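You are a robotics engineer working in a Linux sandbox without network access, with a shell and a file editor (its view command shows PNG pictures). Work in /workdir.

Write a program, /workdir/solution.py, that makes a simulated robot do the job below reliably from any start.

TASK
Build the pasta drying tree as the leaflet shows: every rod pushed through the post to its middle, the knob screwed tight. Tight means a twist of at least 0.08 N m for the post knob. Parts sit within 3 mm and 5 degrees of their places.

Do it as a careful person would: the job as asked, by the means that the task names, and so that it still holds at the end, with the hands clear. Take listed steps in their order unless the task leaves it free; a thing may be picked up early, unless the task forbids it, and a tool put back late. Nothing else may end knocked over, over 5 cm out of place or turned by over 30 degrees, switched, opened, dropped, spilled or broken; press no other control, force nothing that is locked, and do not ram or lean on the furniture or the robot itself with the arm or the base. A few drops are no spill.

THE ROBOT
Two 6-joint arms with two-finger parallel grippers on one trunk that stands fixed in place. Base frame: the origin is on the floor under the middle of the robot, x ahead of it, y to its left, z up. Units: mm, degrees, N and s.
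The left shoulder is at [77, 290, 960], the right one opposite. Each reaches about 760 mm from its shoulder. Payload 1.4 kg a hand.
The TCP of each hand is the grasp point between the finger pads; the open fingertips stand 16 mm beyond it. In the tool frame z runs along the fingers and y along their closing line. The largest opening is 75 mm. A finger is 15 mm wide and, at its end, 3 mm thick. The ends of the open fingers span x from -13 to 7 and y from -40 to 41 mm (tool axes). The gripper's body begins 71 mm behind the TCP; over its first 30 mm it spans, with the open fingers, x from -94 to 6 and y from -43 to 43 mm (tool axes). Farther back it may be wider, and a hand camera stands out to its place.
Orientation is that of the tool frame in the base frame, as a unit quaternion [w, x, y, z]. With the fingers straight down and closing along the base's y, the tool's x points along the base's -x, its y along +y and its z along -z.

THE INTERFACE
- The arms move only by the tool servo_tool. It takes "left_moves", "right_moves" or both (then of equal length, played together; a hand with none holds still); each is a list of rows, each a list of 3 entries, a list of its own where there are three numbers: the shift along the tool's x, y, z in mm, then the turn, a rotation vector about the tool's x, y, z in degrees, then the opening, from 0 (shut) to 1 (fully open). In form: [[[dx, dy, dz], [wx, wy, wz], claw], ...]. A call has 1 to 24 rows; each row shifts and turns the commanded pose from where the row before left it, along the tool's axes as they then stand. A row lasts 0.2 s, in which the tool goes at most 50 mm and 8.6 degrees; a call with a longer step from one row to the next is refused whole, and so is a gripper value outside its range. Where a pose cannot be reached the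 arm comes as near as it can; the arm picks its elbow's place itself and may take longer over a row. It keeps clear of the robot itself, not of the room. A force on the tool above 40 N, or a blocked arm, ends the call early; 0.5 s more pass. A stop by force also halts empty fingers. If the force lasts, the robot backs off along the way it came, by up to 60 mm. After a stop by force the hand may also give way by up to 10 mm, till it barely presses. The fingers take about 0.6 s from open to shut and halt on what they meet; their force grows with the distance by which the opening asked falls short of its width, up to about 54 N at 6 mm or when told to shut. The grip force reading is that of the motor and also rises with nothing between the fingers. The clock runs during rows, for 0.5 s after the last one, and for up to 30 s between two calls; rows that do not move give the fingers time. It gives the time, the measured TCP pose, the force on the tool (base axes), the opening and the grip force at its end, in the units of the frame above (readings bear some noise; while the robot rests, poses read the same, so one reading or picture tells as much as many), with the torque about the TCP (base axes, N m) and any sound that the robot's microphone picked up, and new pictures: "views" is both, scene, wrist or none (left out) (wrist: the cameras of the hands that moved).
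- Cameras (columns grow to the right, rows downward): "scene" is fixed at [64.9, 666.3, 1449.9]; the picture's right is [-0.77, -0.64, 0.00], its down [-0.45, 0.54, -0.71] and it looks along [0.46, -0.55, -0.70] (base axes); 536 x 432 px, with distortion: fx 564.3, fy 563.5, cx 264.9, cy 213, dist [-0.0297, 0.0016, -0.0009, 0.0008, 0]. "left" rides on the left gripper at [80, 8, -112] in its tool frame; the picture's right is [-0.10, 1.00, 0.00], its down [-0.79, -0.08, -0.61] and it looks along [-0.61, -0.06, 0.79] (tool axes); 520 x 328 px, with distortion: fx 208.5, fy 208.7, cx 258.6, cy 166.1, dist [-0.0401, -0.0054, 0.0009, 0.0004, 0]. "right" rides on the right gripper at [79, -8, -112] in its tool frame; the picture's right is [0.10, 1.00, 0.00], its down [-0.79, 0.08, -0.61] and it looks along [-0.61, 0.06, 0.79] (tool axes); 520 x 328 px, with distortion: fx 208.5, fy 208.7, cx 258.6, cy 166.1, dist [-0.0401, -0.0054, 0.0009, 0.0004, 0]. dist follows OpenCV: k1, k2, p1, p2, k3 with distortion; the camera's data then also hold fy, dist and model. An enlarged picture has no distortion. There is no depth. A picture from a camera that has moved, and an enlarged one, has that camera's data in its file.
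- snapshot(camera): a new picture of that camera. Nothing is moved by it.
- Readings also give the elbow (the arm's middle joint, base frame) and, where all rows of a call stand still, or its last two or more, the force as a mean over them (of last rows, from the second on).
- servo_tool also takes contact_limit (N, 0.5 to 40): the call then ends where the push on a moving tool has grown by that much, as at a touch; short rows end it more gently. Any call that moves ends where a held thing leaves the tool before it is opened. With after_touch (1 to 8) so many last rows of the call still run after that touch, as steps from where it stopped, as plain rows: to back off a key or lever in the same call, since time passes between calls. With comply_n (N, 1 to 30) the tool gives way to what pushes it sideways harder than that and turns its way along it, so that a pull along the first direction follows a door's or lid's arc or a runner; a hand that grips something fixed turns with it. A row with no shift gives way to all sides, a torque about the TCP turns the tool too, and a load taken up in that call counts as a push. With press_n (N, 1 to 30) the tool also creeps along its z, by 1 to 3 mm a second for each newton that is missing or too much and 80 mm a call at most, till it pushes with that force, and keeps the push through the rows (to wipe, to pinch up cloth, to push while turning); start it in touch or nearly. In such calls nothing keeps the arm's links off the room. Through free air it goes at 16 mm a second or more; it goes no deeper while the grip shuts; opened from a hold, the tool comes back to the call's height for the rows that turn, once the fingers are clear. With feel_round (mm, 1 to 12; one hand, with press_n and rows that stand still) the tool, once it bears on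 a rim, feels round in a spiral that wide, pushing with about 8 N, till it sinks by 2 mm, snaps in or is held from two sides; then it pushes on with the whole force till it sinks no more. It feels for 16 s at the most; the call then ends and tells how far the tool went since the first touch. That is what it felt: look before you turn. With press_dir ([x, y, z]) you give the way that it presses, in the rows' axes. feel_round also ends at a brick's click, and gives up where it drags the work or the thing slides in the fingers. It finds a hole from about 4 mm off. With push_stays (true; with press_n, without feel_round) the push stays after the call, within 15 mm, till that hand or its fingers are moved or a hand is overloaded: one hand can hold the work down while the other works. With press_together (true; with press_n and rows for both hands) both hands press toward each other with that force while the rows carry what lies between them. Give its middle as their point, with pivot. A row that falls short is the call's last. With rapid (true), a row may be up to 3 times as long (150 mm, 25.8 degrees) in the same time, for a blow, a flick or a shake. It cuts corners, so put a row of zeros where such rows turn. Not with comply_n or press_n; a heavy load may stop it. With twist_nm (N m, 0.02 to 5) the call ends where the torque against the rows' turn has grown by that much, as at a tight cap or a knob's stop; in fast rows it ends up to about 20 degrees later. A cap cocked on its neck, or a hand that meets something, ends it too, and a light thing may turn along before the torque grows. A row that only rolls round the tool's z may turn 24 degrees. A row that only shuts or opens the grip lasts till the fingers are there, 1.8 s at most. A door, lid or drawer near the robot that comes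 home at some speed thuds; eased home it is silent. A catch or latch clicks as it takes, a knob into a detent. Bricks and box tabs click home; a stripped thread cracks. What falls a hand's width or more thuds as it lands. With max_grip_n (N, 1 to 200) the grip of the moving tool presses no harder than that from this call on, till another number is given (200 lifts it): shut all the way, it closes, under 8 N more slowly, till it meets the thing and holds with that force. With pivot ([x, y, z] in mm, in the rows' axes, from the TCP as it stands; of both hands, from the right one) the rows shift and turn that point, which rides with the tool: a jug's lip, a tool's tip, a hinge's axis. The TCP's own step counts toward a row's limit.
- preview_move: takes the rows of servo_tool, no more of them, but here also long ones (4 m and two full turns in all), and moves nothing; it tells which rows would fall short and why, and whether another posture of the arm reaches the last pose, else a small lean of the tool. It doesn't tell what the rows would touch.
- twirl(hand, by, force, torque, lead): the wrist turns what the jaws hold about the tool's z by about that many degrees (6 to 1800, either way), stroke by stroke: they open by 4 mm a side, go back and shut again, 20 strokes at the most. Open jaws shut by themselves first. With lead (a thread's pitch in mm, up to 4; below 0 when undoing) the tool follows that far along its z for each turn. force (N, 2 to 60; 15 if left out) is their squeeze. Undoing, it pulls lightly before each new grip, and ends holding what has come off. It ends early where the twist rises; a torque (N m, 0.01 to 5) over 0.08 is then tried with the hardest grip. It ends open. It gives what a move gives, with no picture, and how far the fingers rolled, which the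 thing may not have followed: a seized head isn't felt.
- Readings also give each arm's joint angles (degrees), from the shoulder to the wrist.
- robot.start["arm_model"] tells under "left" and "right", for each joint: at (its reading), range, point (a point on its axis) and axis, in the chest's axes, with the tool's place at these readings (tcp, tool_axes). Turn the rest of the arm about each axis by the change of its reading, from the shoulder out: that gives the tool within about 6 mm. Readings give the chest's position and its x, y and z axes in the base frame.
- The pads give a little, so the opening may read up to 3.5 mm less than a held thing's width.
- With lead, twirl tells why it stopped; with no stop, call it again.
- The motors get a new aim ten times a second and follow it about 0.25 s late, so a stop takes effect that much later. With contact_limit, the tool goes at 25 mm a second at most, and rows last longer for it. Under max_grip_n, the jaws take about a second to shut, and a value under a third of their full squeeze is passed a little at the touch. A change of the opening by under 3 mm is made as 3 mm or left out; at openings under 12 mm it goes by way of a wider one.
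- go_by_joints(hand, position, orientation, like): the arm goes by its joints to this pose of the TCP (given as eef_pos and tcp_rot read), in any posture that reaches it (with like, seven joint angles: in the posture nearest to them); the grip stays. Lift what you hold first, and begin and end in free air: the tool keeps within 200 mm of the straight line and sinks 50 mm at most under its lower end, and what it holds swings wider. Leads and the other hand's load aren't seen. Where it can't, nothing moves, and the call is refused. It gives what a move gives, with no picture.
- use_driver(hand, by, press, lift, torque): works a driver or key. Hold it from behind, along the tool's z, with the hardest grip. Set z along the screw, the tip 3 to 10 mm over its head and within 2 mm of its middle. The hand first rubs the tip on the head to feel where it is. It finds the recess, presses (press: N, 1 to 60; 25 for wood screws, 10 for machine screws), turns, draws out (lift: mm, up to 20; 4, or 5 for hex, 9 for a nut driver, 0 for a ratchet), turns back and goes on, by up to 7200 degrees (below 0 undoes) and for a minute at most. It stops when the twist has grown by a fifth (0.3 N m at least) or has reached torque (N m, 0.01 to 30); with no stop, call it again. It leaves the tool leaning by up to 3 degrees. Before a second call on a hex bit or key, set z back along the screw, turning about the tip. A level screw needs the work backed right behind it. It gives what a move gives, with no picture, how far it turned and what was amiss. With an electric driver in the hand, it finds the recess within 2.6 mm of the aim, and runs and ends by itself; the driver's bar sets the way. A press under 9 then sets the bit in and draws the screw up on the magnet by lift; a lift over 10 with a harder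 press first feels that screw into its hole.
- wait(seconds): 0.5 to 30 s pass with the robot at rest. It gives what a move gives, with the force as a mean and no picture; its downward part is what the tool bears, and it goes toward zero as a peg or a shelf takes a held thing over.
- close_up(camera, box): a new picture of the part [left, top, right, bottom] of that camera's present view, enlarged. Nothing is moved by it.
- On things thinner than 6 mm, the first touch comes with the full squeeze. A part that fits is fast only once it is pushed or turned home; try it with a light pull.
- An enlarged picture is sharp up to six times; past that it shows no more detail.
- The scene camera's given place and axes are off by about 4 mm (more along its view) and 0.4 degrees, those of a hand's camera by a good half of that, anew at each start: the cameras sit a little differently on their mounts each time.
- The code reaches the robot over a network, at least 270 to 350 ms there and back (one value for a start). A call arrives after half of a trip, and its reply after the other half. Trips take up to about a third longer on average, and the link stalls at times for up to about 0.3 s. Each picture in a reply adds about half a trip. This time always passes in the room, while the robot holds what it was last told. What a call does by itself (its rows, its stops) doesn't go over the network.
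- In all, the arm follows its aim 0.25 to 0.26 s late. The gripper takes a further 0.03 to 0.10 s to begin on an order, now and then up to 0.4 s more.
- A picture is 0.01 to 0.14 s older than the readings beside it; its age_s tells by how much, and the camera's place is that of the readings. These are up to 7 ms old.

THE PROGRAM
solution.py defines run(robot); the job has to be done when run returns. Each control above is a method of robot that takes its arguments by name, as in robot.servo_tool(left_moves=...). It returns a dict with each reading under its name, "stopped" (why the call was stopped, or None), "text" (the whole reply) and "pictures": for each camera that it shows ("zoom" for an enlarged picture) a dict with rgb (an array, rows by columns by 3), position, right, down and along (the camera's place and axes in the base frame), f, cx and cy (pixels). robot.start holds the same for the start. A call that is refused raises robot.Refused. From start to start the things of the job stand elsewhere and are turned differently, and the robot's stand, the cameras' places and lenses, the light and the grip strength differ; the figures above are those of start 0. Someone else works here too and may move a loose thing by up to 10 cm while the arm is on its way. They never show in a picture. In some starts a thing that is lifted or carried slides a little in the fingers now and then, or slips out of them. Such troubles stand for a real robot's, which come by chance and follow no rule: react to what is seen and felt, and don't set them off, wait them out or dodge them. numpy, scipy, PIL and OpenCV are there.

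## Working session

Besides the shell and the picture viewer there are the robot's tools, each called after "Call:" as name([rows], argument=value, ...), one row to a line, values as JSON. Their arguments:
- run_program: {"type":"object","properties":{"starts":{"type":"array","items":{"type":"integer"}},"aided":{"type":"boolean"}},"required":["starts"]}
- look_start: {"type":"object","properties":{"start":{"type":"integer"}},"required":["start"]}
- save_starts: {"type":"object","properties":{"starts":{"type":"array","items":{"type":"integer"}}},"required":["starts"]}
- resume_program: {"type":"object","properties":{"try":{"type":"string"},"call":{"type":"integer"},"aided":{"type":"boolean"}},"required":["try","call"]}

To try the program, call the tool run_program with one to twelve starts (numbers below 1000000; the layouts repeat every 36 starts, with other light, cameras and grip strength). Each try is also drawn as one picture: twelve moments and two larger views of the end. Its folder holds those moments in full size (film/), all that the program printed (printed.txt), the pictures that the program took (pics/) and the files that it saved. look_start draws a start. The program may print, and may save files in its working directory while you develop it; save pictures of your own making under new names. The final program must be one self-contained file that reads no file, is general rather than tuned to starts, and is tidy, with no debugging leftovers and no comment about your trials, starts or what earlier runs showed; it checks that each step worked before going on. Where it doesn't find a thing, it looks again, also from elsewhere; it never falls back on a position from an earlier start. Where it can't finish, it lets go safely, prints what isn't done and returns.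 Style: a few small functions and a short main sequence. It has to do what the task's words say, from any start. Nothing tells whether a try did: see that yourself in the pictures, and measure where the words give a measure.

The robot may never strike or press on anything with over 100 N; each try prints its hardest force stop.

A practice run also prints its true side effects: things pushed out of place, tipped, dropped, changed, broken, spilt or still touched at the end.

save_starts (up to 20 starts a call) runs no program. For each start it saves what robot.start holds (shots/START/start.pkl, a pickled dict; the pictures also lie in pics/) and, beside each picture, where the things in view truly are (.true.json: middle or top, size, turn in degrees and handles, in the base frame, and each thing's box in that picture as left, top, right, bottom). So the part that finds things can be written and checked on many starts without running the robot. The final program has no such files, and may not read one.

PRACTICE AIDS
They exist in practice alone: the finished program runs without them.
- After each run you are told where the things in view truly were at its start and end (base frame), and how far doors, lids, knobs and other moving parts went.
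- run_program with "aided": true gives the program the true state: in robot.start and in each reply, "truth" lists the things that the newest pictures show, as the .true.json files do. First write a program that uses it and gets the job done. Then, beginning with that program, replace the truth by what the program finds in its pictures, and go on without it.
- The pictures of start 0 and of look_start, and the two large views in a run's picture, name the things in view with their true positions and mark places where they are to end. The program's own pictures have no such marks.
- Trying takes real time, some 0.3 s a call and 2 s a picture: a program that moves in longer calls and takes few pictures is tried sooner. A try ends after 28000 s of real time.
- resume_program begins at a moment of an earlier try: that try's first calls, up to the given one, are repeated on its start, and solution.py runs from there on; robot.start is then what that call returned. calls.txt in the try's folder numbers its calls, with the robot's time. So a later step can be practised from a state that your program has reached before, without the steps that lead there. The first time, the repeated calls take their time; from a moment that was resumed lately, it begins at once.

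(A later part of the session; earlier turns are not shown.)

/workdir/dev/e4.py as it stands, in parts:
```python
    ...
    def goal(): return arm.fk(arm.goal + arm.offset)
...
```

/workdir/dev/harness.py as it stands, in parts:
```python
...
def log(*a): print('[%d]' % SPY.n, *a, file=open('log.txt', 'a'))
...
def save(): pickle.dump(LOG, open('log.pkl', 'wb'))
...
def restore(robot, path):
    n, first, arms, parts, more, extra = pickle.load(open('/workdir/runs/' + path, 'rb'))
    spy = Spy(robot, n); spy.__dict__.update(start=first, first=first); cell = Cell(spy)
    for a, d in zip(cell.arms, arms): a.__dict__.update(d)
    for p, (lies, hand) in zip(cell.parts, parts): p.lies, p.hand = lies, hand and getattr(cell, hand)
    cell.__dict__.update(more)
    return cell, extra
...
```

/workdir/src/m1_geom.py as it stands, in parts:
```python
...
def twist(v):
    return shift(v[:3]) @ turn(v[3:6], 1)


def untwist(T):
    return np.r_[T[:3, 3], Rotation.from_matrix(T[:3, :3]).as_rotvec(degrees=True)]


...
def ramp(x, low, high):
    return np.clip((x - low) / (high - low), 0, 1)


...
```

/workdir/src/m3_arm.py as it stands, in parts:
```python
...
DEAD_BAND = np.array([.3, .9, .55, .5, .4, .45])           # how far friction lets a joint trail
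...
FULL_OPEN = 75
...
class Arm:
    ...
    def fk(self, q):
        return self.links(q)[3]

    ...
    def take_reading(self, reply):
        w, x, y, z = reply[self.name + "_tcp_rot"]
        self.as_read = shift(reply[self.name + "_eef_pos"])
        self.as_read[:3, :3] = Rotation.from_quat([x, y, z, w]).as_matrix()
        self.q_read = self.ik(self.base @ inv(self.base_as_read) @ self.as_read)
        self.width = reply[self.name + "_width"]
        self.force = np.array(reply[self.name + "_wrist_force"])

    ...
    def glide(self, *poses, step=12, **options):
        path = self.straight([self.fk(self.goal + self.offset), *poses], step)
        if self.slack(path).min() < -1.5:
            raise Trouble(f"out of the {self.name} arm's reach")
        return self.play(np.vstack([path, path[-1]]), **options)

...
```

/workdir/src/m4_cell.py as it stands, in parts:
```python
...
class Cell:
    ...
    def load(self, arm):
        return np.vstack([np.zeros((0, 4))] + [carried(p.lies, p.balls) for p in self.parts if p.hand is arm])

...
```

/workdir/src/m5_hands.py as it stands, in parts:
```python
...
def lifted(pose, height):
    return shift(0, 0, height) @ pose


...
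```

```bash
cd /workdir; cat src/m4_cell.py; cat src/m5_hands.py
```

```text
# ---------------------------------------------------------------- the work place

class Part:
    """A part of the kit: its outline, the balls that fill it, and where it was last seen."""

    def __init__(self, name, shape, balls, resting, plan):
        self.name, self.shape, self.balls = name, shape, balls
        self.resting = resting                  # its pose when it lies on the board
        self.plan = plan                        # its colour, length, width and height as seen from above
        self.lies, self.hand = None, None

    @property
    def pose(self):
        return self.lies if self.hand is None else self.hand.tool @ self.lies

    def put(self, pose, hand=None):
        self.lies, self.hand = pose if hand is None else inv(hand.tool) @ pose, hand


FOOT = np.vstack([chain([-100, y, 0], [100, y, 0], 14) for y in (-10, 10)]), shift(0, 0, 12), (1, 220, 44, 18)
POST = chain([0, 0, -8], [0, 0, POST_TOP - 6], POST_R + 2), frame([-134, 0, 18], Z, X), (1, 312, 36, 20)
ROD = chain([0, 0, -136], [0, 0, 136], 6), frame([0, 0, 9], -Z, X), (2, 280, 10, 10)
BALL = np.array([[0, 0, 8, 14], [0, 0, 24, 18.]]), np.eye(4), (1, 30, 30, 22)


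class Cell:
    """The robot, the board and the parts."""

    def __init__(self, robot):
        self.robot = robot
        self.arms = self.left, self.right = Arm(robot, "left"), Arm(robot, "right")
        self.lower = Part("lower foot", lambda eye: foot_shape(eye, True), *FOOT)
        self.cross = Part("cross foot", lambda eye: foot_shape(eye, False), *FOOT)
        self.post = Part("post", post_shape, *POST)
        self.knob = Part("knob", knob_shape, *BALL)
        self.rods = [Part(f"rod {k + 1}", rod_shape, *ROD) for k in range(len(RACK))]
        self.parts = [self.lower, self.cross, self.post, self.knob] + self.rods
        self.board = None
        self.random = np.random.default_rng(0)

    def other(self, arm):
        return self.right if arm is self.left else self.left

    def load(self, arm):
        return np.vstack([np.zeros((0, 4))] + [carried(p.lies, p.balls) for p in self.parts if p.hand is arm])

    def obstacles(self, arm, ignore=()):
        other = self.other(arm)
        return np.vstack([other.balls(other.q)] + [
            carried(p.pose, p.balls) for p in self.parts
            if p.lies is not None and p.hand is not arm and p not in ignore])

    def clearance(self, arm, q, obstacles, opening=None, load=None):
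        """How far the arm and its load are from everything else, for each row of joint angles."""
        load = self.load(arm) if load is None else load
        balls = arm.balls(np.atleast_2d(q), opening, load)
        upper, links = len(UPPER_ARM), len(UPPER_ARM) + len(FOREARM) + len(WRIST)
        hand = balls.shape[1] - len(load)
        x, y, z, r = np.moveaxis(carried_each(inv(self.board), balls), -1, 0)
        room = np.minimum(np.minimum(z + 6, y + 416), 210 + .3 * z - x) - r      # board, wall, leaflet
        room[:, links:] = np.minimum(room, balls[..., 0] - r - 120)[:, links:]     # the robot's trunk
        return np.array([min(near, gap(b, obstacles), gap(b[links:], b[:upper]), gap(b[hand:], b[:links]))
                         for b, near in zip(balls, room[:, upper:].min(1))])

    def route(self, arm, goal, margin=22):
        """Stations on a free way to these joint angles. Near its ends the way may be as tight as they are."""
        start, obstacles = arm.q, self.obstacles(arm)
        tight = [(q, min(margin, self.clearance(arm, q, obstacles)[0] - 2)) for q in (start, goal)]

        def free(qs):
            need = np.minimum(margin, np.min([c + .6 * np.abs(qs - q).max(1) for q, c in tight], 0))
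            return all((self.clearance(arm, qs[k::4], obstacles) >= need[k::4]).all() for k in range(min(4, len(qs))))

        def joined(a, b):
            return free(np.linspace(a, b, int(norm((a - b) * TRAVEL) / 2) + 4))

        if joined(start, goal):
            return [goal]
        for spread in (8, 18, 30, 45):
            vias = start + self.random.random((60, 1)) * (goal - start) + self.random.normal(0, spread, (60, 6))
            vias = sorted((v for v in vias if arm.slack(v) > 3 and free(v[None])),
                          key=lambda v: norm((v - start) * TRAVEL) + norm((v - goal) * TRAVEL))
            out, home = [], []
            for via in vias:
                leaves, arrives = joined(start, via), joined(via, goal)
                if leaves and arrives:
                    return [via, goal]
                out += [via] * leaves
                home += [via] * arrives
            for a, b in itertools.product(out[:5], home[:5]):
                if joined(a, b):
                    return [a, b, goal]
        raise Trouble(f"no free way for the {arm.name} arm")

    def travel(self, arm, pose):
        goal = arm.ik(pose)
        if arm.slack(goal) < 0:
            raise Trouble(f"out of the {arm.name} arm's reach")
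        arm.sweep(*self.route(arm, goal))

    def park(self, arm):
        self.travel(arm, hand_pose([240, 270 * arm.side, 1000], -15 * arm.side, 90))


TRAVEL = np.array([1, 1, 1, .6, .6, .5])                    # how much each joint counts toward a way's length


def carried_each(T, balls):
    return np.concatenate([apply(T, balls[..., :3]), balls[..., 3:]], -1)


def gap(a, b):
    return (cdist(a[:, :3], b[:, :3]) - a[:, 3:] - b[:, 3]).min(initial=999)


# ---------------------------------------------------------------- the first look round

SURVEY = [(290, 270, 1000, 0, 90, 0), (360, 170, 980, -100, 90, 40), (380, 120, 890, -40, 50, 100),
          (330, 220, 890, -60, 50, -40), (400, 100, 890, -10, 60, 0),
          (390, 40, 910, -40, 90, -70), (350, 90, 920, -80, 100, -60), (270, 80, 960, 10, 50, 110)]


def find_mount(arm, views):
    """How far the camera sits from its given place, by where the open fingers show in its pictures."""
    own = [copy.copy(view) for view in views if view.arm is arm]
    for view in own:
        view.pose = arm.camera_as_read
    fit = Fit(own, lambda x: [(inv(shift(x)), fingers_shape)], [3, 3, 3], (10, 6, 3, 2))
    return fit.x if fit.share > .7 else np.zeros(3)


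def calibrate(cell, sightings, mounts):
    """Fits each arm's joint offsets, base and camera mount, and the board's place, to sightings of the board."""
    expected = np.ravel([np.r_[np.zeros(9), mount, np.zeros(3)] for mount in mounts])
    spread = np.array([.7, .7, .7, 3, 3, 3, 15, 15, 4, .5, .5, 1, .3, .3, .3] * 2)
    usual = [arm.ik(hand_pose([380, 250 * arm.side, 800], 0, 90)) for arm in cell.arms]
    terms = []
    for view, fit in sightings:
        seen = inv(view.pose) @ fit.poses[0]
        wobble = np.array([untwist(inv(seen) @ twist(d) @ seen) for d in np.diag([.7, .7, .7, .15, .15, .15])])
        terms.append((view, inv(seen), np.linalg.cholesky(inv(2 * inv(fit.information) + wobble.T @ wobble))))

    def misfit(x):
        astray = []
        for arm, own, q in zip(cell.arms, x[:30].reshape(2, 15), usual):
            arm.offset, arm.base = own[:6], shift(own[6:9]) @ arm.base_as_read
            arm.camera = twist(own[9:]) @ arm.camera_as_read
            astray += list((arm.fk(q + arm.offset) - arm.fk(q))[:3, 3] + own[6:9])
        cell.board = shift(x[30], x[31], BOARD_Z) @ turn(Z, x[32])
        errors = np.array([untwist(unseen @ inv(view.arm.camera_at(view.q_read)) @ cell.board) @ weight
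                           for view, unseen, weight in terms])
        errors /= (1 + (errors ** 2).sum(1, keepdims=True) / 30) ** .35
        return np.r_[errors.ravel(), (x[:30] - expected) / spread, np.array(astray) / 3]

    misfit(least_squares(misfit, np.r_[expected, cell.board[:2, 3], 0], x_scale="jac", max_nfev=30).x)


def calibrate_on(cell, views):
    mounts = [find_mount(arm, views) for arm in cell.arms]
    sightings = [(view, sight_board(view, cell.board)) for view in views]
    for reaches in ((6, 3, 2), (3, 2, 2), None):
        sightings = [(view, fit) for view, fit in sightings if fit and fit.share > .5]
        if min(sum(view.arm is arm for view, _ in sightings) for arm in cell.arms) < 3:
            raise Trouble("the board was not found")
        calibrate(cell, sightings, mounts)
        for view in views:
            view.pose = view.arm.camera_at(view.q_read)
        if reaches:
            sightings = [(view, fit_board(view, cell.board, reaches)) for view in views]


def look_round(cell):
    """Pictures of the board from many sides, by both hands."""
    views = []
    for arm in cell.arms:
        cell.park(cell.other(arm))
        for x, y, z, azimuth, pitch, roll in SURVEY:
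            with contextlib.suppress(Trouble):
                cell.travel(arm, hand_pose([x, y * arm.side, z], azimuth * arm.side, pitch, roll * arm.side))
                views.append(arm.look())
    cell.park(cell.right)
    return views


def fit_part(part, views, guess, spread, reaches):
    return Fit(views, lambda x: [(guess @ twist(x), part.shape)], spread, reaches)


def search(cell, views, part):
    """Seeks a lying part all over the table: where the pictures agree on its colour, then by its outline."""
    colour, length, width, level = part.plan
    plans = np.array([plan_view(view, BOARD_Z + level) for view in views])
    plan = (plans[..., colour].sum(0) / (plans.sum((0, 3)) + .5)) ** 2
    cells = grid(MAP_X, MAP_Y, [BOARD_Z])
    known = np.vstack([carried(p.pose, p.balls) for p in cell.parts if p.lies is not None and p is not part])
    x, y, _ = apply(inv(cell.board), cells).T
    free = ((cdist(cells[:, :2], known[:, :2]) - known[:, 3]).min(1) > 0) & (np.abs(x) < 260) & (np.abs(y) < 470)

    def template(x, y):
        outside = np.maximum(np.abs(x) - length / 2, np.abs(y) - width / 2)
        return ((outside < 0) - .6 * ((outside > 3) & (outside < 12)))[:, None]

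    yaws = np.arange(-90, 90, 4) if length > width else [0]
    places = best_matches((plan * free.reshape(plan.shape))[..., None], template, 4 * int(length / 8 + 5), yaws, 3)
    return [fit_part(part, views, shift(BOARD_Z * Z) @ place @ part.resting, [8, 8, 8, 8, 2, 4], (6, 4, 3, 2))
            for place in places]


def survey(cell):
    """Finds the board and all parts, and calibrates both arms on the way."""
    pictures = cell.robot.start["pictures"].values()
    first = [sight_board(View(p, camera_pose(p), white_balance(p["rgb"]))) for p in pictures]
    places = [fit.poses[0][:2, 3] for fit in first if fit]
    cell.board = shift(*(np.median(places, 0) if places else (400, 0)), BOARD_Z)
    views = look_round(cell)
    calibrate_on(cell, views)
    cell.post.put(cell.board @ CRADLE)
    for rod, place in zip(cell.rods, RACK):
        rod.put(cell.board @ place)
    return views


# ---------------------------------------------------------------- picking and placing

def lifted(pose, height):
    return shift(0, 0, height) @ pose


def merit(cell, arm, poses, ignore=(), opening=None, load=None):
    """How comfortably the arm takes all these poses; below zero where it cannot."""
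    q = np.array([arm.ik(pose) for pose in poses])
    slack = arm.slack(q).min()
    if slack < 0:
        return -99
    obstacles = np.vstack([carried(p.pose, p.balls) for p in cell.parts
                           if p.lies is not None and p.hand is None and p not in ignore])
    room = cell.clearance(arm, q, obstacles, opening, load).min()
    return min(slack - 3, 2 * room + 4, 8 + min(slack, 25) / 2 + min(room, 12))


def measure(cell, part, views, spread=(6, 6, 3, 2, 2, 4), reaches=(10, 6, 3, 2)):
    fit = fit_part(part, views, part.pose, spread, reaches)
    log('measure', part.name, fit.x, fit.count, '%.2f' % fit.share); show(part.name.replace(' ', ''), views, [(fit.poses[0], part.shape)], 2)
    if fit.share < .55 or fit.count < 25:
        return False
    part.put(fit.poses[0], part.hand)
    return True


def observe(cell, views, *wanted, reaches=(8, 5, 3, 2)):
    """Fits parts, each given with its spread, to views taken together; the two arms may disagree a little."""
    parts, poses = [w[0] for w in wanted], [w[0].pose for w in wanted]
    arms = list(dict.fromkeys(view.arm for view in views))
    middle = shift(views[0].pose[:3, 3]) @ shift(150 * views[0].pose[:3, 2])

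    def unhidden(part):
        others = [carried(inv(part.pose) @ p.pose, p.balls) for p in cell.parts if p is not part and p.lies is not None]
        balls = np.vstack(others)

        def shape(eye):
            outline = part.shape(eye)
            return only(outline, ~behind_balls(outline[:, :3], eye, balls))
        return shape

    shapes = [unhidden(part) for part in parts]

    def model(x):
        errors = [np.eye(4), middle @ twist(x[-6:]) @ inv(middle)]
        return [(error @ pose @ twist(x[6 * k:6 * k + 6]), shape, *(v for v in views if v.arm is arm))
                for arm, error in zip(arms, errors) for k, (pose, shape) in enumerate(zip(poses, shapes))]

    fit = Fit(views, model, np.ravel([w[1] for w in wanted] + [(3, 3, 3, .4, .4, .4)] * (len(arms) - 1)), reaches)
    support = [fit.support(k) for k in range(len(fit.poses))]
    log('observe', [p.name for p in parts], fit.x, [(int(a), round(float(b), 2)) for a, b in support])
    show('obs', views, model(fit.x), 1.5)
    for part, pose in zip(parts, fit.poses):
        part.put(pose, part.hand)
    return fit


def pick(cell, arm, part, grasp, opening, width):
    arm.opening = opening
    cell.travel(arm, part.pose @ grasp @ shift(0, 0, -60))
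    if not measure(cell, part, [arm.look()]):
        raise Trouble(f"the {part.name} is not where it was")
    arm.glide(part.pose @ grasp @ shift(0, 0, -25), part.pose @ grasp, step=6)
    log('at grasp', untwist(inv(part.pose @ grasp) @ arm.tool))
    held = arm.set_fingers(0)
    log('width', held)
    part.put(part.pose, arm)
    arm.glide(lifted(arm.tool, 60))
    if abs(arm.width - width) > 4:
        raise Trouble(f"the {part.name} is not in the hand")


def put_down(cell, arm, part, place, opening):
    tool = place @ inv(part.lies)
    cell.travel(arm, lifted(tool, 50))
    arm.glide(lifted(tool, 12), lifted(tool, -2), step=4)
    part.put(place)
    arm.set_fingers(opening)
    arm.glide(arm.tool @ shift(0, 0, -60))


def foot_grasps(places):
    return [shift(x, 0, 9) @ turn(Z, flip) @ turn(Y, 180 - lean)
            for x in places for flip in (0, 180) for lean in (0, 15, 30, -15)]
```

```bash
cd /workdir; cat dev/mk.sh; cat dev/harness.py; cat dev/draw.py; cat dev/e3.py; cat dev/e4.py; cat dev/lib.py; cat dev/util.py; cat dev/see.py; ls runs; ls runs/012_start0 | head -30
```

```text
#!/bin/bash
# mk.sh experiment.py : sources + harness + experiment -> solution.py
cd /workdir; cat src/m*.py dev/draw.py dev/harness.py dev/$1 > solution.py; python3 -c "import ast;ast.parse(open('solution.py').read())" && wc -l solution.py


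# ---------------------------------------------------------------- dev harness
import pickle, time, traceback, os
np.set_printoptions(precision=2, suppress=True, linewidth=190)
LOG = []
def log(*a): print('[%d]' % SPY.n, *a, file=open('log.txt', 'a'))
class Spy:
    def __init__(s, robot, n=0):
        global SPY
        SPY = s; s.__dict__.update(r=robot, start=robot.start, Refused=robot.Refused, n=n, last=robot.start, truth={})
        LOG.append(('start', {}, robot.start, time.time())); s.note(robot.start)
    def note(s, r):
        for t in r.get('truth') or []:
            s.truth[t['name']] = t
    def __getattr__(s, name):
        if name.startswith('__'): raise AttributeError(name)
        def f(**k):
            r = getattr(s.r, name)(**k); s.n += 1; LOG.append((name, k, r, time.time())); s.note(r)
            if 'left_eef_pos' in r: s.last = r
            return r
        return f
def save(): pickle.dump(LOG, open('log.pkl', 'wb'))
def show(name, views, things=(), scale=1, cols=3):
    ims = overlay(views, things, scale)
    h = max(i.shape[0] for i in ims); w = max(i.shape[1] for i in ims); cols = min(cols, len(ims))
    out = np.zeros((h * ((len(ims) + cols - 1) // cols), w * cols, 3), np.uint8)
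    for k, im in enumerate(ims): out[k // cols * h:k // cols * h + im.shape[0], k % cols * w:k % cols * w + im.shape[1]] = im
    cv2.imwrite('o%04d_%s.jpg' % (SPY.n, name), out[:, :, ::-1], [1, 92])
def checkpoint(cell, name, **extra):
    arms = [{k: v for k, v in a.__dict__.items() if k not in ('robot', 'wide')} for a in cell.arms]
    parts = [(p.lies, p.hand and p.hand.name) for p in cell.parts]
    more = {k: v for k, v in cell.__dict__.items() if isinstance(v, (np.ndarray, int, float))}
    pickle.dump((SPY.n, SPY.first, arms, parts, more, extra), open('ck_%s.pkl' % name, 'wb')); log('checkpoint', name, 'call', SPY.n)
def restore(robot, path):
    n, first, arms, parts, more, extra = pickle.load(open('/workdir/runs/' + path, 'rb'))
    spy = Spy(robot, n); spy.__dict__.update(start=first, first=first); cell = Cell(spy)
    for a, d in zip(cell.arms, arms): a.__dict__.update(d)
    for p, (lies, hand) in zip(cell.parts, parts): p.lies, p.hand = lies, hand and getattr(cell, hand)
    cell.__dict__.update(more)
    return cell, extra
def fresh(robot):
    spy = Spy(robot); spy.first = robot.start
    return Cell(spy)
def tr(*names): return [(n, SPY.truth[n]['centre'], SPY.truth[n]['yaw'], SPY.truth[n]['tilt']) for n in names if n in SPY.truth]
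def guarded(f):
    def run(robot):
        try: f(robot)
        except Exception: log(traceback.format_exc())
        finally: save()
    return run
def overlay(views,things,scale=1):
    out=[]
    for v in views:
        im=np.uint8(np.clip(v.layers[...,:3]*(150/np.percentile(v.layers[...,:3],85))-3,0,255)); im=cv2.resize(im,None,fx=scale,fy=scale,interpolation=cv2.INTER_CUBIC)
        for pose,shape,*o in things:
            if o and v not in o: continue
            E=seen_at(inv(v.pose)@pose,shape); E=E[E[:,7]>0]
            if not len(E): continue
            e,n,w,sh=find_edges(v,E,2); uv=v.pixel(E[:,:3]); good=(w>.2)&(np.abs(((uv-e)*n).sum(1))<1.2)
            for p,g,s,ok in zip(uv,good,sh,v.shows(uv)):
                if ok: cv2.circle(im,tuple(int(round(((q+.5)*scale-.5)*8)) for q in p),8,(0,255,0) if g else (255,0,0) if s else (255,255,0),-1,cv2.LINE_AA,3)
        out.append(im)
    return out
def campose(p): return frame(p['position'],np.array(p['right']),np.array(p['along']))
@guarded
def run(robot):
    cell = fresh(robot); V = survey(cell)
    for p in (cell.lower, cell.cross, cell.knob): p.put(max(search(cell, V, p), key=lambda f: f.share).poses[0])
    checkpoint(cell, 'survey')
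    spot = shift(420, 40, 764) @ turn(Z, -30)
    def plan(part, grasps, places, arms):
        opts = [(min(merit(cell, a, [part.pose @ g, part.pose @ g @ shift(0, 0, -60)], [part], 62), merit(cell, a, [p @ g, lifted(p @ g, 50)], [cell.lower, part], 62)), a, g, p) for a in arms for g in grasps for p in places]
        best = max(opts, key=lambda o: o[0]); log(best[0], best[1].name, untwist(best[2])); return best[1:]
    arm, g, place = plan(cell.lower, foot_grasps((-42, 42)), [spot, spot @ turn(Z, 180)], cell.arms)
    pick(cell, arm, cell.lower, g, 62, 44)
    measure(cell, cell.lower, [arm.look()], (2, 1, 2, 2, 2, 2))
    put_down(cell, arm, cell.lower, place, 62)
    measure(cell, cell.lower, [arm.look()]); log(untwist(cell.lower.pose), tr('lower foot'))
    cell.park(arm)
    grasps = [g for g in foot_grasps((-45, 45)) if (inv(g) @ [0, 0, 0, 1])[0] > 0]
    arm, g, place = plan(cell.cross, grasps, [cell.lower.pose @ turn(Z, a) for a in (90, -90)], cell.arms)
    pick(cell, arm, cell.cross, g, 62, 44)
    cell.travel(arm, lifted(place @ inv(cell.cross.lies), 45))
    arm.glide(lifted(place @ inv(cell.cross.lies), 28), step=4)
    checkpoint(cell, 'cross')
    v = arm.look(); w = arm.look(apply(cell.lower.pose, grid((-50, 50), (-40, 40), (0, 40))))
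    show('hover', [v, w], [(p.pose, p.shape) for p in (cell.lower, cell.cross)], 2)
@guarded
def run(robot):
    cell, _ = restore(robot, '011_start0/ck_cross.pkl'); arm = cell.left; lower, cross = cell.lower, cell.cross
    def rel():
        observe(cell, [arm.look()], (lower, (3, 3, 1.5, .3, .3, 2)), (cross, (2, 1, 2, 1, 2, 1)))
        return untwist(inv(lower.pose @ turn(Z, -90)) @ cross.pose)
    def goal(): return arm.fk(arm.goal + arm.offset)
    for off in ([0, 0], [1, 0], [0, 1], [1.2, -1.2], [2, 0], [0, -2], [2, 2]):
        for k in range(5):
            r = rel(); log('rel', r, 'lag', untwist(inv(goal()) @ arm.tool))
            if np.abs(r[:2] - off).max() < .4 and np.abs(r[3:]).max() < .5: break
            want = lower.pose @ turn(Z, -90) @ shift(*off, 27); g = want @ inv(cross.pose) @ goal()
            arm.close_in(lifted(g, 14), g)
        g = goal()
        for dz in (14, 22, 31):
            rp = arm.glide(lifted(g, -dz), step=1.5); log('   down', dz, rel(), arm.force, [l for l in rp['text'].split('\n') if 'sound' in l or 'hear' in l])
        log(tr('lower foot', 'cross foot'))
        arm.glide(lifted(g, 14), step=3); arm.close_in(lifted(g, 14), g)
import glob,pickle,json
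from util import *
for f in sorted(glob.glob('/workdir/src/m*.py'))+['/workdir/dev/draw.py']: exec(compile(open(f).read(),f,'exec'))
np.set_printoptions(precision=2,suppress=True,linewidth=190)
def truth(s):
    T={}
    for c in ['scene','left','right']:
        for t in json.load(open(f'/workdir/shots/{s}/pics/000_{c}.true.json'))['things']: T[(t['name'],tuple(t['centre']))]=t
    return list(T.values())
def survey_views(run,s):
    L=load(run,s)
    class Rb: start=L[0][2]
    c=Cell(Rb); V=[]
    for n,k,r,t in L[1:]:
        if 'left_eef_pos' in r:
            for a in c.arms: a.take_reading(r)
        elif n=='snapshot':
            a=c.left if k['camera']=='left' else c.right; p=r['pictures'][a.name]
            v=View(p,a.camera_at(a.q_read),a.balance); v.q_read,v.arm=a.q_read,a; V.append(v)
    return c,V
def true_board(s):
    T=truth(s); b=[t for t in T if t['name']=='dowel board'][0]
    ys=np.array([t['centre'][:2] for t in T if t['name']=='drying rod']); return shift(*b['centre'][:2],752)@turn(Z,-np.degrees(np.polyfit(ys[:,1],ys[:,0],1)[0]))
def calibrated(s,run=10):
    c,V=survey_views(run,s); A,c.board=pickle.load(open(f'/tmp/cal{s}.pkl','rb'))
    for a,o in zip(c.arms,A): a.offset,a.base,a.camera=o
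    for v in V: v.pose=v.arm.camera_at(v.q_read)
    c.post.put(c.board @ CRADLE)
    for rod, place in zip(c.rods, RACK): rod.put(c.board @ place)
    return c,V
import numpy as np, cv2, pickle
def load(run):
    import glob
    d=glob.glob(f'/workdir/runs/{run:03d}_*')[0]
    return pickle.load(open(d+'/log.pkl','rb'))
def mont(ims,name,cols=3,labels=None,size=None):
    h=max(i.shape[0] for i in ims); w=max(i.shape[1] for i in ims)
    out=np.zeros((h*((len(ims)+cols-1)//cols),w*cols,3),np.uint8)
    for k,im in enumerate(ims):
        im=np.ascontiguousarray(im).copy()
        if labels: cv2.putText(im,str(labels[k]),(4,18),0,0.6,(255,255,0),2)
        out[k//cols*h:k//cols*h+im.shape[0],k%cols*w:k%cols*w+im.shape[1]]=im
    if size: out=cv2.resize(out,None,fx=size,fy=size,interpolation=cv2.INTER_AREA)
    cv2.imwrite('/workdir/pics/'+name+'.png',out[:,:,::-1])
def pics(L):
    return [(i,c,p) for i,(n,k,r,t) in enumerate(L) for c,p in r.get('pictures',{}).items()]
import glob
def rdir(run,start=None): return sorted(glob.glob(f'/workdir/runs/{run:03d}_*'+('' if start is None else f'start{start}')))[0]
def load(run,start=None): return pickle.load(open(rdir(run,start)+'/log.pkl','rb'))
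import sys,glob,cv2,numpy as np
sys.path.insert(0,'/workdir/dev'); from util import mont,rdir
# see.py RUN[:START] cols size pattern...
r=sys.argv[1].split(':'); d=rdir(int(r[0]),r[1] if len(r)>1 else None); F=[f for p in sys.argv[4:] for f in sorted(glob.glob(d+'/'+p))]
mont([cv2.imread(f)[:,:,::-1] for f in F],'a',int(sys.argv[2]),[f.split('/')[-1][:-4] for f in F],float(sys.argv[3])); print(len(F))
002_start1
003_start0
004_start0
005_start0
006_start0
006_start3
007_start0
008_start0
009_start0
009_start15
010_start0
010_start13
010_start15
010_start16
010_start3
010_start4
010_start7
010_start9
011_start0
012_start0
calls.txt
film
film.png
log.pkl
log.txt
o0060_obs.jpg
o0062_obs.jpg
o0064_obs.jpg
o0066_obs.jpg
o0068_obs.jpg
o0071_obs.jpg
o0073_obs.jpg
o0075_obs.jpg
o0078_obs.jpg
o0080_obs.jpg
o0082_obs.jpg
o0084_obs.jpg
o0086_obs.jpg
o0089_obs.jpg
o0091_obs.jpg
o0093_obs.jpg
o0095_obs.jpg
o0097_obs.jpg
o0100_obs.jpg
o0102_obs.jpg
o0104_obs.jpg
o0106_obs.jpg
o0108_obs.jpg
o0111_obs.jpg
o0113_obs.jpg
```

View /workdir/start0/pics/000_scene.png

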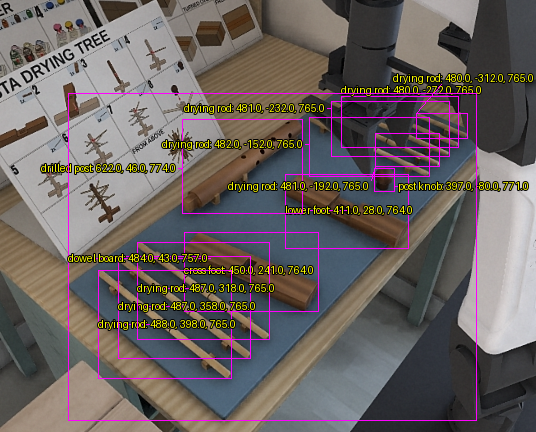

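```bash
cd /workdir; grep -v observe runs/012_start0/log.txt | cut -c1-200 | head -50; cat runs/011_start0/log.txt | cut -c1-200 | head -30; python3 -c "
import json;print(json.dumps(json.load(open('shots/0/pics/000_scene.true.json')))[:1500])"
```

```text
[60] rel [-0.56 -2.15 23.63 -0.47 -0.05 -0.21] lag [ 3.05 -2.54  3.73  0.6   0.07 -0.28]
[62] rel [ 0.7  -0.04 25.53  0.07  0.01  0.47] lag [ 3.49 -2.33  4.8   0.51  0.02 -0.6 ]
[64] rel [ 0.7  -0.79 26.31  0.34  1.   -1.  ] lag [ 5.46 -2.58  4.09  0.53  0.08 -0.2 ]
[66] rel [ 0.45  0.78 28.97  0.05 -0.9   0.87] lag [ 4.28 -1.7   2.61  0.29  0.12 -0.62]
[68] rel [-2.01  0.4  25.83  0.24  0.83 -0.85] lag [ 4.05 -1.9   3.75  0.5   0.18  0.05]
[71]    down 14 [ 0.84 -0.97 13.5  -0.29 -0.29  0.55] [ 0.5 -0.5 -0.5] []
[73]    down 22 [ 0.82 -0.92  9.98 -0.47 -0.07  0.57] [0.1 0.6 1.2] []
[75]    down 31 [ 0.48 -1.11  9.62 -0.4   0.02  0.47] [-0.8  1.1  5.2] []
[75] [('lower foot', [416.0, 43.0, 764.0], -31.0, 0), ('cross foot', [416.0, 43.0, 774.0], -120.0, 1)]
[78] rel [ 0.53 -0.69 27.35 -0.06 -0.26  0.02] lag [ 4.6  -0.9   3.03  0.11  0.01 -0.78]
[80] rel [ 0.85  0.37 27.7  -0.23  0.28 -0.13] lag [ 3.28 -1.12  3.16  0.49  0.29 -0.52]
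[82]    down 14 [ 0.44  0.28 13.65 -0.34  0.12  0.17] [ 0.1  0.1 -1. ] []
[84]    down 22 [-0.1  -1.28  6.06 -0.55 -0.31  0.25] [-0.1  0.6 -0.6] []
[86]    down 31 [-0.16 -0.29  0.41 -0.58 -0.72  0.38] [-0.4  0.9  2. ] []
[86] [('lower foot', [417.0, 42.0, 764.0], -30.0, 0), ('cross foot', [417.0, 42.0, 764.0], -120.0, 1)]
[89] rel [ 0.41  0.99 27.47 -0.03 -0.74  0.16] lag [ 3.46 -0.7   4.1   0.32  0.31 -0.54]
[91] rel [-0.18  1.29 26.68 -0.    0.4  -0.1 ] lag [ 3.78 -0.19  3.84  0.37  0.18 -0.68]
[93]    down 14 [-0.26  1.   11.85  0.08  0.68 -0.33] [0.4 0.6 1.1] []
[95]    down 22 [-0.07  1.3  11.64  0.23  0.75 -0.31] [-0.3  0.1  5.9] []
[97]    down 31 [ 0.06  1.79 11.57  0.37  0.69 -0.24] [-0.8  1.4  8.3] []
[97] [('lower foot', [417.0, 42.0, 764.0], -30.0, 0), ('cross foot', [419.0, 40.0, 776.0], -120.0, 1)]
[100] rel [ 0.44  0.26 26.51  0.19  0.72 -0.16] lag [ 3.18 -0.58  4.19  0.26  0.11 -0.72]
[102] rel [ 1.33 -1.15 27.05 -0.28  0.15 -0.33] lag [ 4.94 -0.42  2.9   0.43  0.09 -0.95]
[104]    down 14 [ 0.99 -1.14 13.1  -0.34  0.17 -0.26] [ 0.  -0.6  0. ] []
[106]    down 22 [ 0.67 -0.97 10.05 -0.38  0.27 -0.21] [-0.4  0.1  1.7] []
[108]    down 31 [ 0.52 -1.07 -0.53 -0.78  0.43 -0.41] [ 0.7 -0.3  3.1] []
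[108] [('lower foot', [417.0, 42.0, 764.0], -30.0, 0), ('cross foot', [416.0, 42.0, 764.0], -120.0, 1)]
[111] rel [ 0.54 -0.03 27.39 -0.57  0.06 -0.43] lag [ 5.37  0.03  2.42  0.48 -0.01 -0.96]
[113] rel [ 2.38  0.63 27.94  0.4  -0.72 -0.25] lag [ 2.61 -0.77  3.25  0.48 -0.02 -0.16]
[115] rel [ 2.19 -0.77 26.13 -0.12  0.47  0.09] lag [ 2.97 -0.69  3.74  0.42  0.14 -0.45]
[117] rel [ 2.04  0.77 26.4   0.4  -0.1  -0.38] lag [ 5.01  0.28  3.18  0.12 -0.04 -0.2 ]
[119] rel [ 2.04  0.24 28.3  -0.56 -0.02  0.23] lag [ 3.65  0.38  2.07  0.41 -0.01 -0.74]
[122]    down 14 [ 0.76 -1.47 11.15  0.27  0.49 -0.72] [-0.6  0.2 -0.5] []
[124]    down 22 [ 0.58 -1.    4.76  0.44  0.93 -0.89] [-0.2  0.2 -0.3] []
[126]    down 31 [ 0.61 -0.96 -0.29  0.37  0.68 -0.73] [1.2 0.9 2.5] []
[126] [('lower foot', [416.0, 42.0, 764.0], -30.0, 0), ('cross foot', [416.0, 42.0, 765.0], -120.0, 0)]
[129] rel [ 0.53 -0.14 25.74  0.49  0.68 -0.78] lag [ 4.94 -1.26  3.2   0.57  0.33  0.19]
[131] rel [ 1.73 -3.12 26.64  0.   -0.26  0.37] lag [ 4.96 -1.77  3.33  0.2   0.1  -0.39]
[133] rel [-0.75 -1.55 27.23 -0.15  0.11 -0.03] lag [ 5.88 -1.29  2.51  0.36  0.2  -0.2 ]
[135] rel [-0.45 -1.04 27.79  0.19  0.23 -0.14] lag [ 4.12 -0.98  2.79  0.34  0.22 -0.04]
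[137] rel [ 0.61 -3.17 26.82 -0.28 -0.69  0.4 ] lag [ 4.3  -1.85  2.81  0.36 -0.1  -0.41]
[140]    down 14 [-0.33 -2.75 12.89  0.14  0.34 -0.28] [ 0.9 -0.1 -0.2] []
[142]    down 22 [-0.06 -1.05  6.59  0.31  0.49 -0.59] [ 0.5  0.7 -1.1] []
[144]    down 31 [ 0.04 -1.01 -0.69  0.39  0.45 -0.48] [ 2.4 -0.4  1.7] []
[144] [('lower foot', [416.0, 43.0, 764.0], -30.0, 0), ('cross foot', [415.0, 43.0, 764.0], -120.0, 0)]
[147] rel [ 0.36 -1.1  26.82  0.55  0.49 -0.92] lag [ 3.06 -2.98  3.42  0.43  0.12  0.42]
[149] rel [ 2.85  2.73 27.74 -0.18 -0.72  0.65] lag [ 3.3  -1.85  2.73  0.16 -0.08 -0.29]
[151] rel [ 0.7   1.36 27.16  0.16  0.27 -0.31] lag [ 3.41 -2.63  2.62  0.36  0.16  0.29]
[153] rel [ 2.39  1.59 26.33 -0.04 -0.18  0.28] lag [ 3.1  -3.19  3.48  0.32 -0.04 -0.01]
[155] rel [ 1.79  2.6  27.92  0.42  0.19 -0.08] lag [ 2.56 -2.41  2.65  0.04  0.14  0.27]
[39] checkpoint survey call 39
[39] 29.67949192431115 left [-42.   0.   9.   0. 150.   0.]
[41] measure lower foot [ 0.92 -2.42  0.35 -0.02  0.11  0.02] 105 0.83
[42] at grasp [ 0.14  0.6   0.41 -0.22  0.07  0.06]
[43] width 43.7
[45] measure lower foot [ 1.92  0.45 -0.14 -0.07 -0.24  0.53] 70 0.58
[50] measure lower foot [-0.64 -0.82  0.06 -0.11 -0.19 -0.43] 109 0.86
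[50] [419.04  39.61 764.06  -0.16  -0.15 -30.43] [('lower foot', [416.0, 43.0, 764.0], -31.0, 0)]
[51] 24.735850118027884 left [ 45.   0.   9.   0. 150.   0.]
[53] measure cross foot [-1.22  2.2   1.01  0.61 -0.11  0.25] 76 1.00
[54] at grasp [ 2.2  -0.19  1.28 -0.25  0.32  0.06]
[55] width 43.7
[59] checkpoint cross call 59
{"time_s": 0.0, "things": [{"name": "lower foot", "centre": [411.0, 28.0, 764.0], "size": [220.0, 44.0, 24.0], "yaw": 4.0, "tilt": 0, "foot_top_z": [752.0, 776.0], "box": [285, 174, 408, 248]}, {"name": "cross foot", "centre": [450.0, 241.0, 764.0], "size": [220.0, 44.0, 24.0], "yaw": 10.0, "tilt": 0, "foot_top_z": [752.0, 776.0], "box": [184, 232, 318, 311]}, {"name": "drilled post", "centre": [622.0, 46.0, 774.0], "size": [36.0, 36.0, 324.0], "yaw": -138.0, "tilt": 90, "foot_top_z": [756.0, 792.0], "box": [182, 119, 302, 213]}, {"name": "drying rod", "centre": [488.0, 398.0, 765.0], "size": [280.0, 10.0, 10.0], "yaw": -1.0, "tilt": 0, "foot_top_z": [760.0, 770.0], "box": [98, 270, 231, 378]}, {"name": "drying rod", "centre": [487.0, 358.0, 765.0], "size": [280.0, 10.0, 10.0], "yaw": -1.0, "tilt": 0, "foot_top_z": [760.0, 770.0], "box": [118, 256, 250, 358]}, {"name": "drying rod", "centre": [487.0, 318.0, 765.0], "size": [280.0, 10.0, 10.0], "yaw": -1.0, "tilt": 0, "foot_top_z": [760.0, 770.0], "box": [137, 242, 269, 339]}, {"name": "drying rod", "centre": [482.0, -152.0, 765.0], "size": [280.0, 10.0, 10.0], "yaw": -1.0, "tilt": 0, "foot_top_z": [760.0, 770.0], "box": [309, 117, 429, 176]}, {"name": "drying rod", "centre": [481.0, -192.0, 765.0], "size": [280.0, 10.0, 10.0], "yaw": -1.0, "tilt": 0, "foot_top_z": [760.0, 770.0], "box": [375, 133, 439, 166]}, {"name": "drying rod", "centre": [481.0, -232.0, 765.0], "size": [280.0, 10.0, 10.0], "yaw":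 -1.0, "tilt": 0, "foot_to
```

```bash
cd /workdir; cat > dev/e5.py <<'EOF'
def raw(arm, qs):
    rows = []
    for q in qs:
        aim = arm.base_as_read @ inv(arm.base) @ arm.fk(q)
        step = untwist(inv(arm.aim) @ aim); rows.append([step[:3].tolist(), step[3:].tolist(), arm.opening / FULL_OPEN]); arm.aim = arm.aim @ twist(step)
    r = arm.robot.servo_tool(**{arm.name + '_moves': rows}); arm.take_reading(r); return r
@guarded
def run(robot):
    cell, _ = restore(robot, '011_start0/ck_cross.pkl'); arm = cell.left
    arm.glide(lifted(arm.tool, 60))
    q0 = arm.goal.copy(); out = []
    sg = np.array([1, -1, -1, 1, 1, 1])
    for d in list(np.arange(0, 2.5, .05)) + list(np.arange(2.5, -.5, -.05)):
        raw(arm, [q0 + d * sg]); out.append(np.r_[d, (arm.q_read - q0) * sg])
    np.save('ramp.npy', out)
    for k in range(8):
        A = [3, 3, 2, 2, 3, 3, 2, 2][k]; n = 22 if k < 4 else 44
        path = [q0 + sg * (-1) ** (i // 2) * DEAD_BAND * A * (1 - i / n) for i in range(n)] + [q0, q0]
        for f in range(0, len(path), 24): raw(arm, path[f:f + 24])
        log('dither', A, n, arm.q_read - q0)
EOF
dev/mk.sh e5.py
```

```text
1036 solution.py
```

Call:
resume_program(try="011_start0", call=59, aided=true)

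```text
start 0: the program ran to its end; ended at 308 s after 116 calls; force stops 0; side effects: pasta cross is still touched; picture: runs/013_start0/film.png
truly, at the start (base frame, mm): lower foot middle [411.0, 28.0, 764.0], turned 4.0 degrees; cross foot middle [450.0, 241.0, 764.0], turned 10.0 degrees; drilled post middle [622.0, 46.0, 774.0], turned -138.0 degrees; drying rod middle [488.0, 398.0, 765.0], turned -1.0 degrees; drying rod middle [487.0, 358.0, 765.0], turned -1.0 degrees; drying rod middle [487.0, 318.0, 765.0], turned -1.0 degrees; drying rod middle [482.0, -152.0, 765.0], turned -1.0 degrees; drying rod middle [481.0, -192.0, 765.0], turned -1.0 degrees; drying rod middle [481.0, -232.0, 765.0], turned -1.0 degrees; drying rod middle [480.0, -272.0, 765.0], turned -1.0 degrees; drying rod middle [480.0, -312.0, 765.0], turned -1.0 degrees; post knob middle [397.0, -80.0, 771.0], turned 164.0 degrees; dowel board middle [484.0, 43.0, 757.0], turned -91.0 degrees
truly, at the end (base frame, mm): lower foot middle [416.0, 43.0, 764.0], turned -31.0 degrees; cross foot middle [413.0, 45.0, 842.0], turned -121.0 degrees; drilled post middle [622.0, 46.0, 774.0], turned -138.0 degrees; drying rod middle [488.0, 398.0, 765.0], turned -1.0 degrees; drying rod middle [487.0, 358.0, 765.0], turned -1.0 degrees; drying rod middle [487.0, 318.0, 765.0], turned -1.0 degrees; drying rod middle [482.0, -152.0, 765.0], turned -1.0 degrees; drying rod middle [481.0, -192.0, 765.0], turned -1.0 degrees; drying rod middle [481.0, -232.0, 765.0], turned -1.0 degrees; drying rod middle [480.0, -272.0, 765.0], turned -1.0 degrees; drying rod middle [480.0, -312.0, 765.0], turned -1.0 degrees; post knob middle [397.0, -80.0, 771.0], turned 164.0 degrees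; dowel board middle [484.0, 43.0, 757.0], turned -91.0 degrees
```

```bash
cd /workdir; cat runs/013_start0/log.txt; python3 -c "
import numpy as np; np.set_printoptions(precision=2,suppress=True,linewidth=200)
a=np.load('runs/013_start0/ramp.npy'); print(a[::2])"
```

```text
[171] dither 3 22 [-0.16  1.02 -0.27  0.6   0.11 -0.26]
[172] dither 3 22 [-0.19  0.55  0.    0.33  0.05 -0.32]
[173] dither 2 22 [-0.25  0.8   0.04  0.23  0.12 -0.11]
[174] dither 2 22 [-0.12  0.7   0.06  0.28  0.13 -0.14]
[174] Traceback (most recent call last):
  File "solution.py", line 1013, in run
    try: f(robot)
         ~^^^^^^^
  File "solution.py", line 1035, in run
    for f in range(0, len(path), 24): raw(arm, path[f:f + 24])
                                      ~~~^^^^^^^^^^^^^^^^^^^^^
  File "solution.py", line 1022, in raw
    r = arm.robot.servo_tool(**{arm.name + '_moves': rows}); arm.take_reading(r); return r
  File "solution.py", line 984, in f
    r = getattr(s.r, name)(**k); s.n += 1; LOG.append((name, k, r, time.time())); s.note(r)
           ~~~~~~~~~~~~^^
Refused: row 3 steps farther than a row can; nothing moved

[[ 0.   -0.17 -0.64 -0.35 -0.03 -0.07 -0.43]
 [ 0.1  -0.06 -0.69 -0.25  0.04 -0.   -0.22]
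 [ 0.2  -0.09 -0.67 -0.23  0.1  -0.01 -0.26]
 [ 0.3  -0.09 -0.6  -0.28 -0.02 -0.07 -0.16]
 [ 0.4  -0.05 -0.6  -0.23  0.01 -0.07 -0.11]
 [ 0.5  -0.01 -0.57 -0.01  0.23 -0.07 -0.06]
 [ 0.6   0.26 -0.65  0.2   0.42  0.26 -0.04]
 [ 0.7   0.28 -0.44 -0.02  0.19  0.31  0.2 ]
 [ 0.8   0.32 -0.6   0.31  0.61  0.29  0.18]
 [ 0.9   0.44 -0.62  0.39  0.65  0.2   0.3 ]
 [ 1.    0.59 -0.56  0.57  0.88  0.45  0.29]
 [ 1.1   0.61 -0.54  0.58  0.9   0.45  0.31]
 [ 1.2   0.62 -0.48  0.55  0.92  0.45  0.32]
 [ 1.3   0.71 -0.36  0.56  1.05  0.62  0.51]
 [ 1.4   0.73 -0.38  0.81  1.14  0.58  0.57]
 [ 1.5   1.18 -0.19  0.89  1.24  1.22  0.83]
 [ 1.6   1.21 -0.11  0.83  1.24  1.22  0.85]
 [ 1.7   1.26 -0.1   1.32  1.6   1.19  0.94]
 [ 1.8   1.29 -0.09  1.42  1.81  1.23  0.95]
 [ 1.9   1.32  0.62  1.41  1.53  1.42  1.49]
 [ 2.    1.4   0.62  1.52  1.63  1.41  1.47]
 [ 2.1   1.44  0.64  1.55  1.71  1.33  1.44]
 [ 2.2   1.75  0.8   1.5   1.61  1.56  1.64]
 [ 2.3   1.75  0.96  1.54  1.88  1.59  1.79]
 [ 2.4   2.07  0.88  1.84  2.15  1.92  1.86]
 [ 2.5   2.08  0.93  1.9   2.25  1.92  1.87]
 [ 2.4   2.08  0.88  2.    2.31  1.92  1.86]
 [ 2.3   2.06  1.04  1.78  2.14  1.89  1.87]
 [ 2.2   2.05  1.03  1.85  2.19  1.88  1.86]
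 [ 2.1   1.89  1.08  1.7   1.9   1.8   1.92]
 [ 2.    1.87  1.07  1.71  1.91  1.79  1.89]
 [ 1.9   1.78  1.08  1.6   1.82  1.78  1.97]
 [ 1.8   1.81  1.04  1.73  1.94  1.79  1.83]
 [ 1.7   1.75  1.02  1.71  1.89  1.78  1.94]
 [ 1.6   1.75  1.    1.75  1.91  1.78  1.93]
 [ 1.5   1.75  0.99  1.73  1.76  1.85  1.8 ]
 [ 1.4   1.76  1.03  1.65  1.53  1.94  1.95]
 [ 1.3   1.54  0.94  1.5   1.51  1.59  1.75]
 [ 1.2   1.28  0.89  1.57  1.56  1.54  1.49]
 [ 1.1   1.27  0.86  1.57  1.54  1.53  1.48]
 [ 1.    1.26  0.79  1.62  1.52  1.53  1.47]
 [ 0.9   1.16  0.92  0.92  1.03  1.4   1.41]
 [ 0.8   1.12  0.93  0.65  0.61  1.48  1.51]
 [ 0.7   0.98  0.92  0.67  0.69  1.47  1.35]
 [ 0.6   0.71  0.89  0.01  0.21  0.85  1.18]
 [ 0.5   0.57  0.91 -0.01  0.17  0.81  1.05]
 [ 0.4   0.52  0.6   0.25  0.42  0.78  0.92]
 [ 0.3   0.54  0.64  0.13  0.18  0.84  0.98]
 [ 0.2   0.42  0.74 -0.07  0.02  0.8   0.87]
 [ 0.1   0.4   0.71 -0.09 -0.15  0.84  0.79]
 [ 0.    0.11  0.15  0.02  0.04  0.28  0.5 ]
 [-0.1   0.08  0.19 -0.19 -0.2   0.4   0.59]
 [-0.2   0.05  0.2  -0.3  -0.28  0.4   0.55]
 [-0.3  -0.09  0.1  -0.38 -0.3   0.27  0.27]
 [-0.4  -0.22 -0.05 -0.35 -0.36  0.27  0.13]]
```

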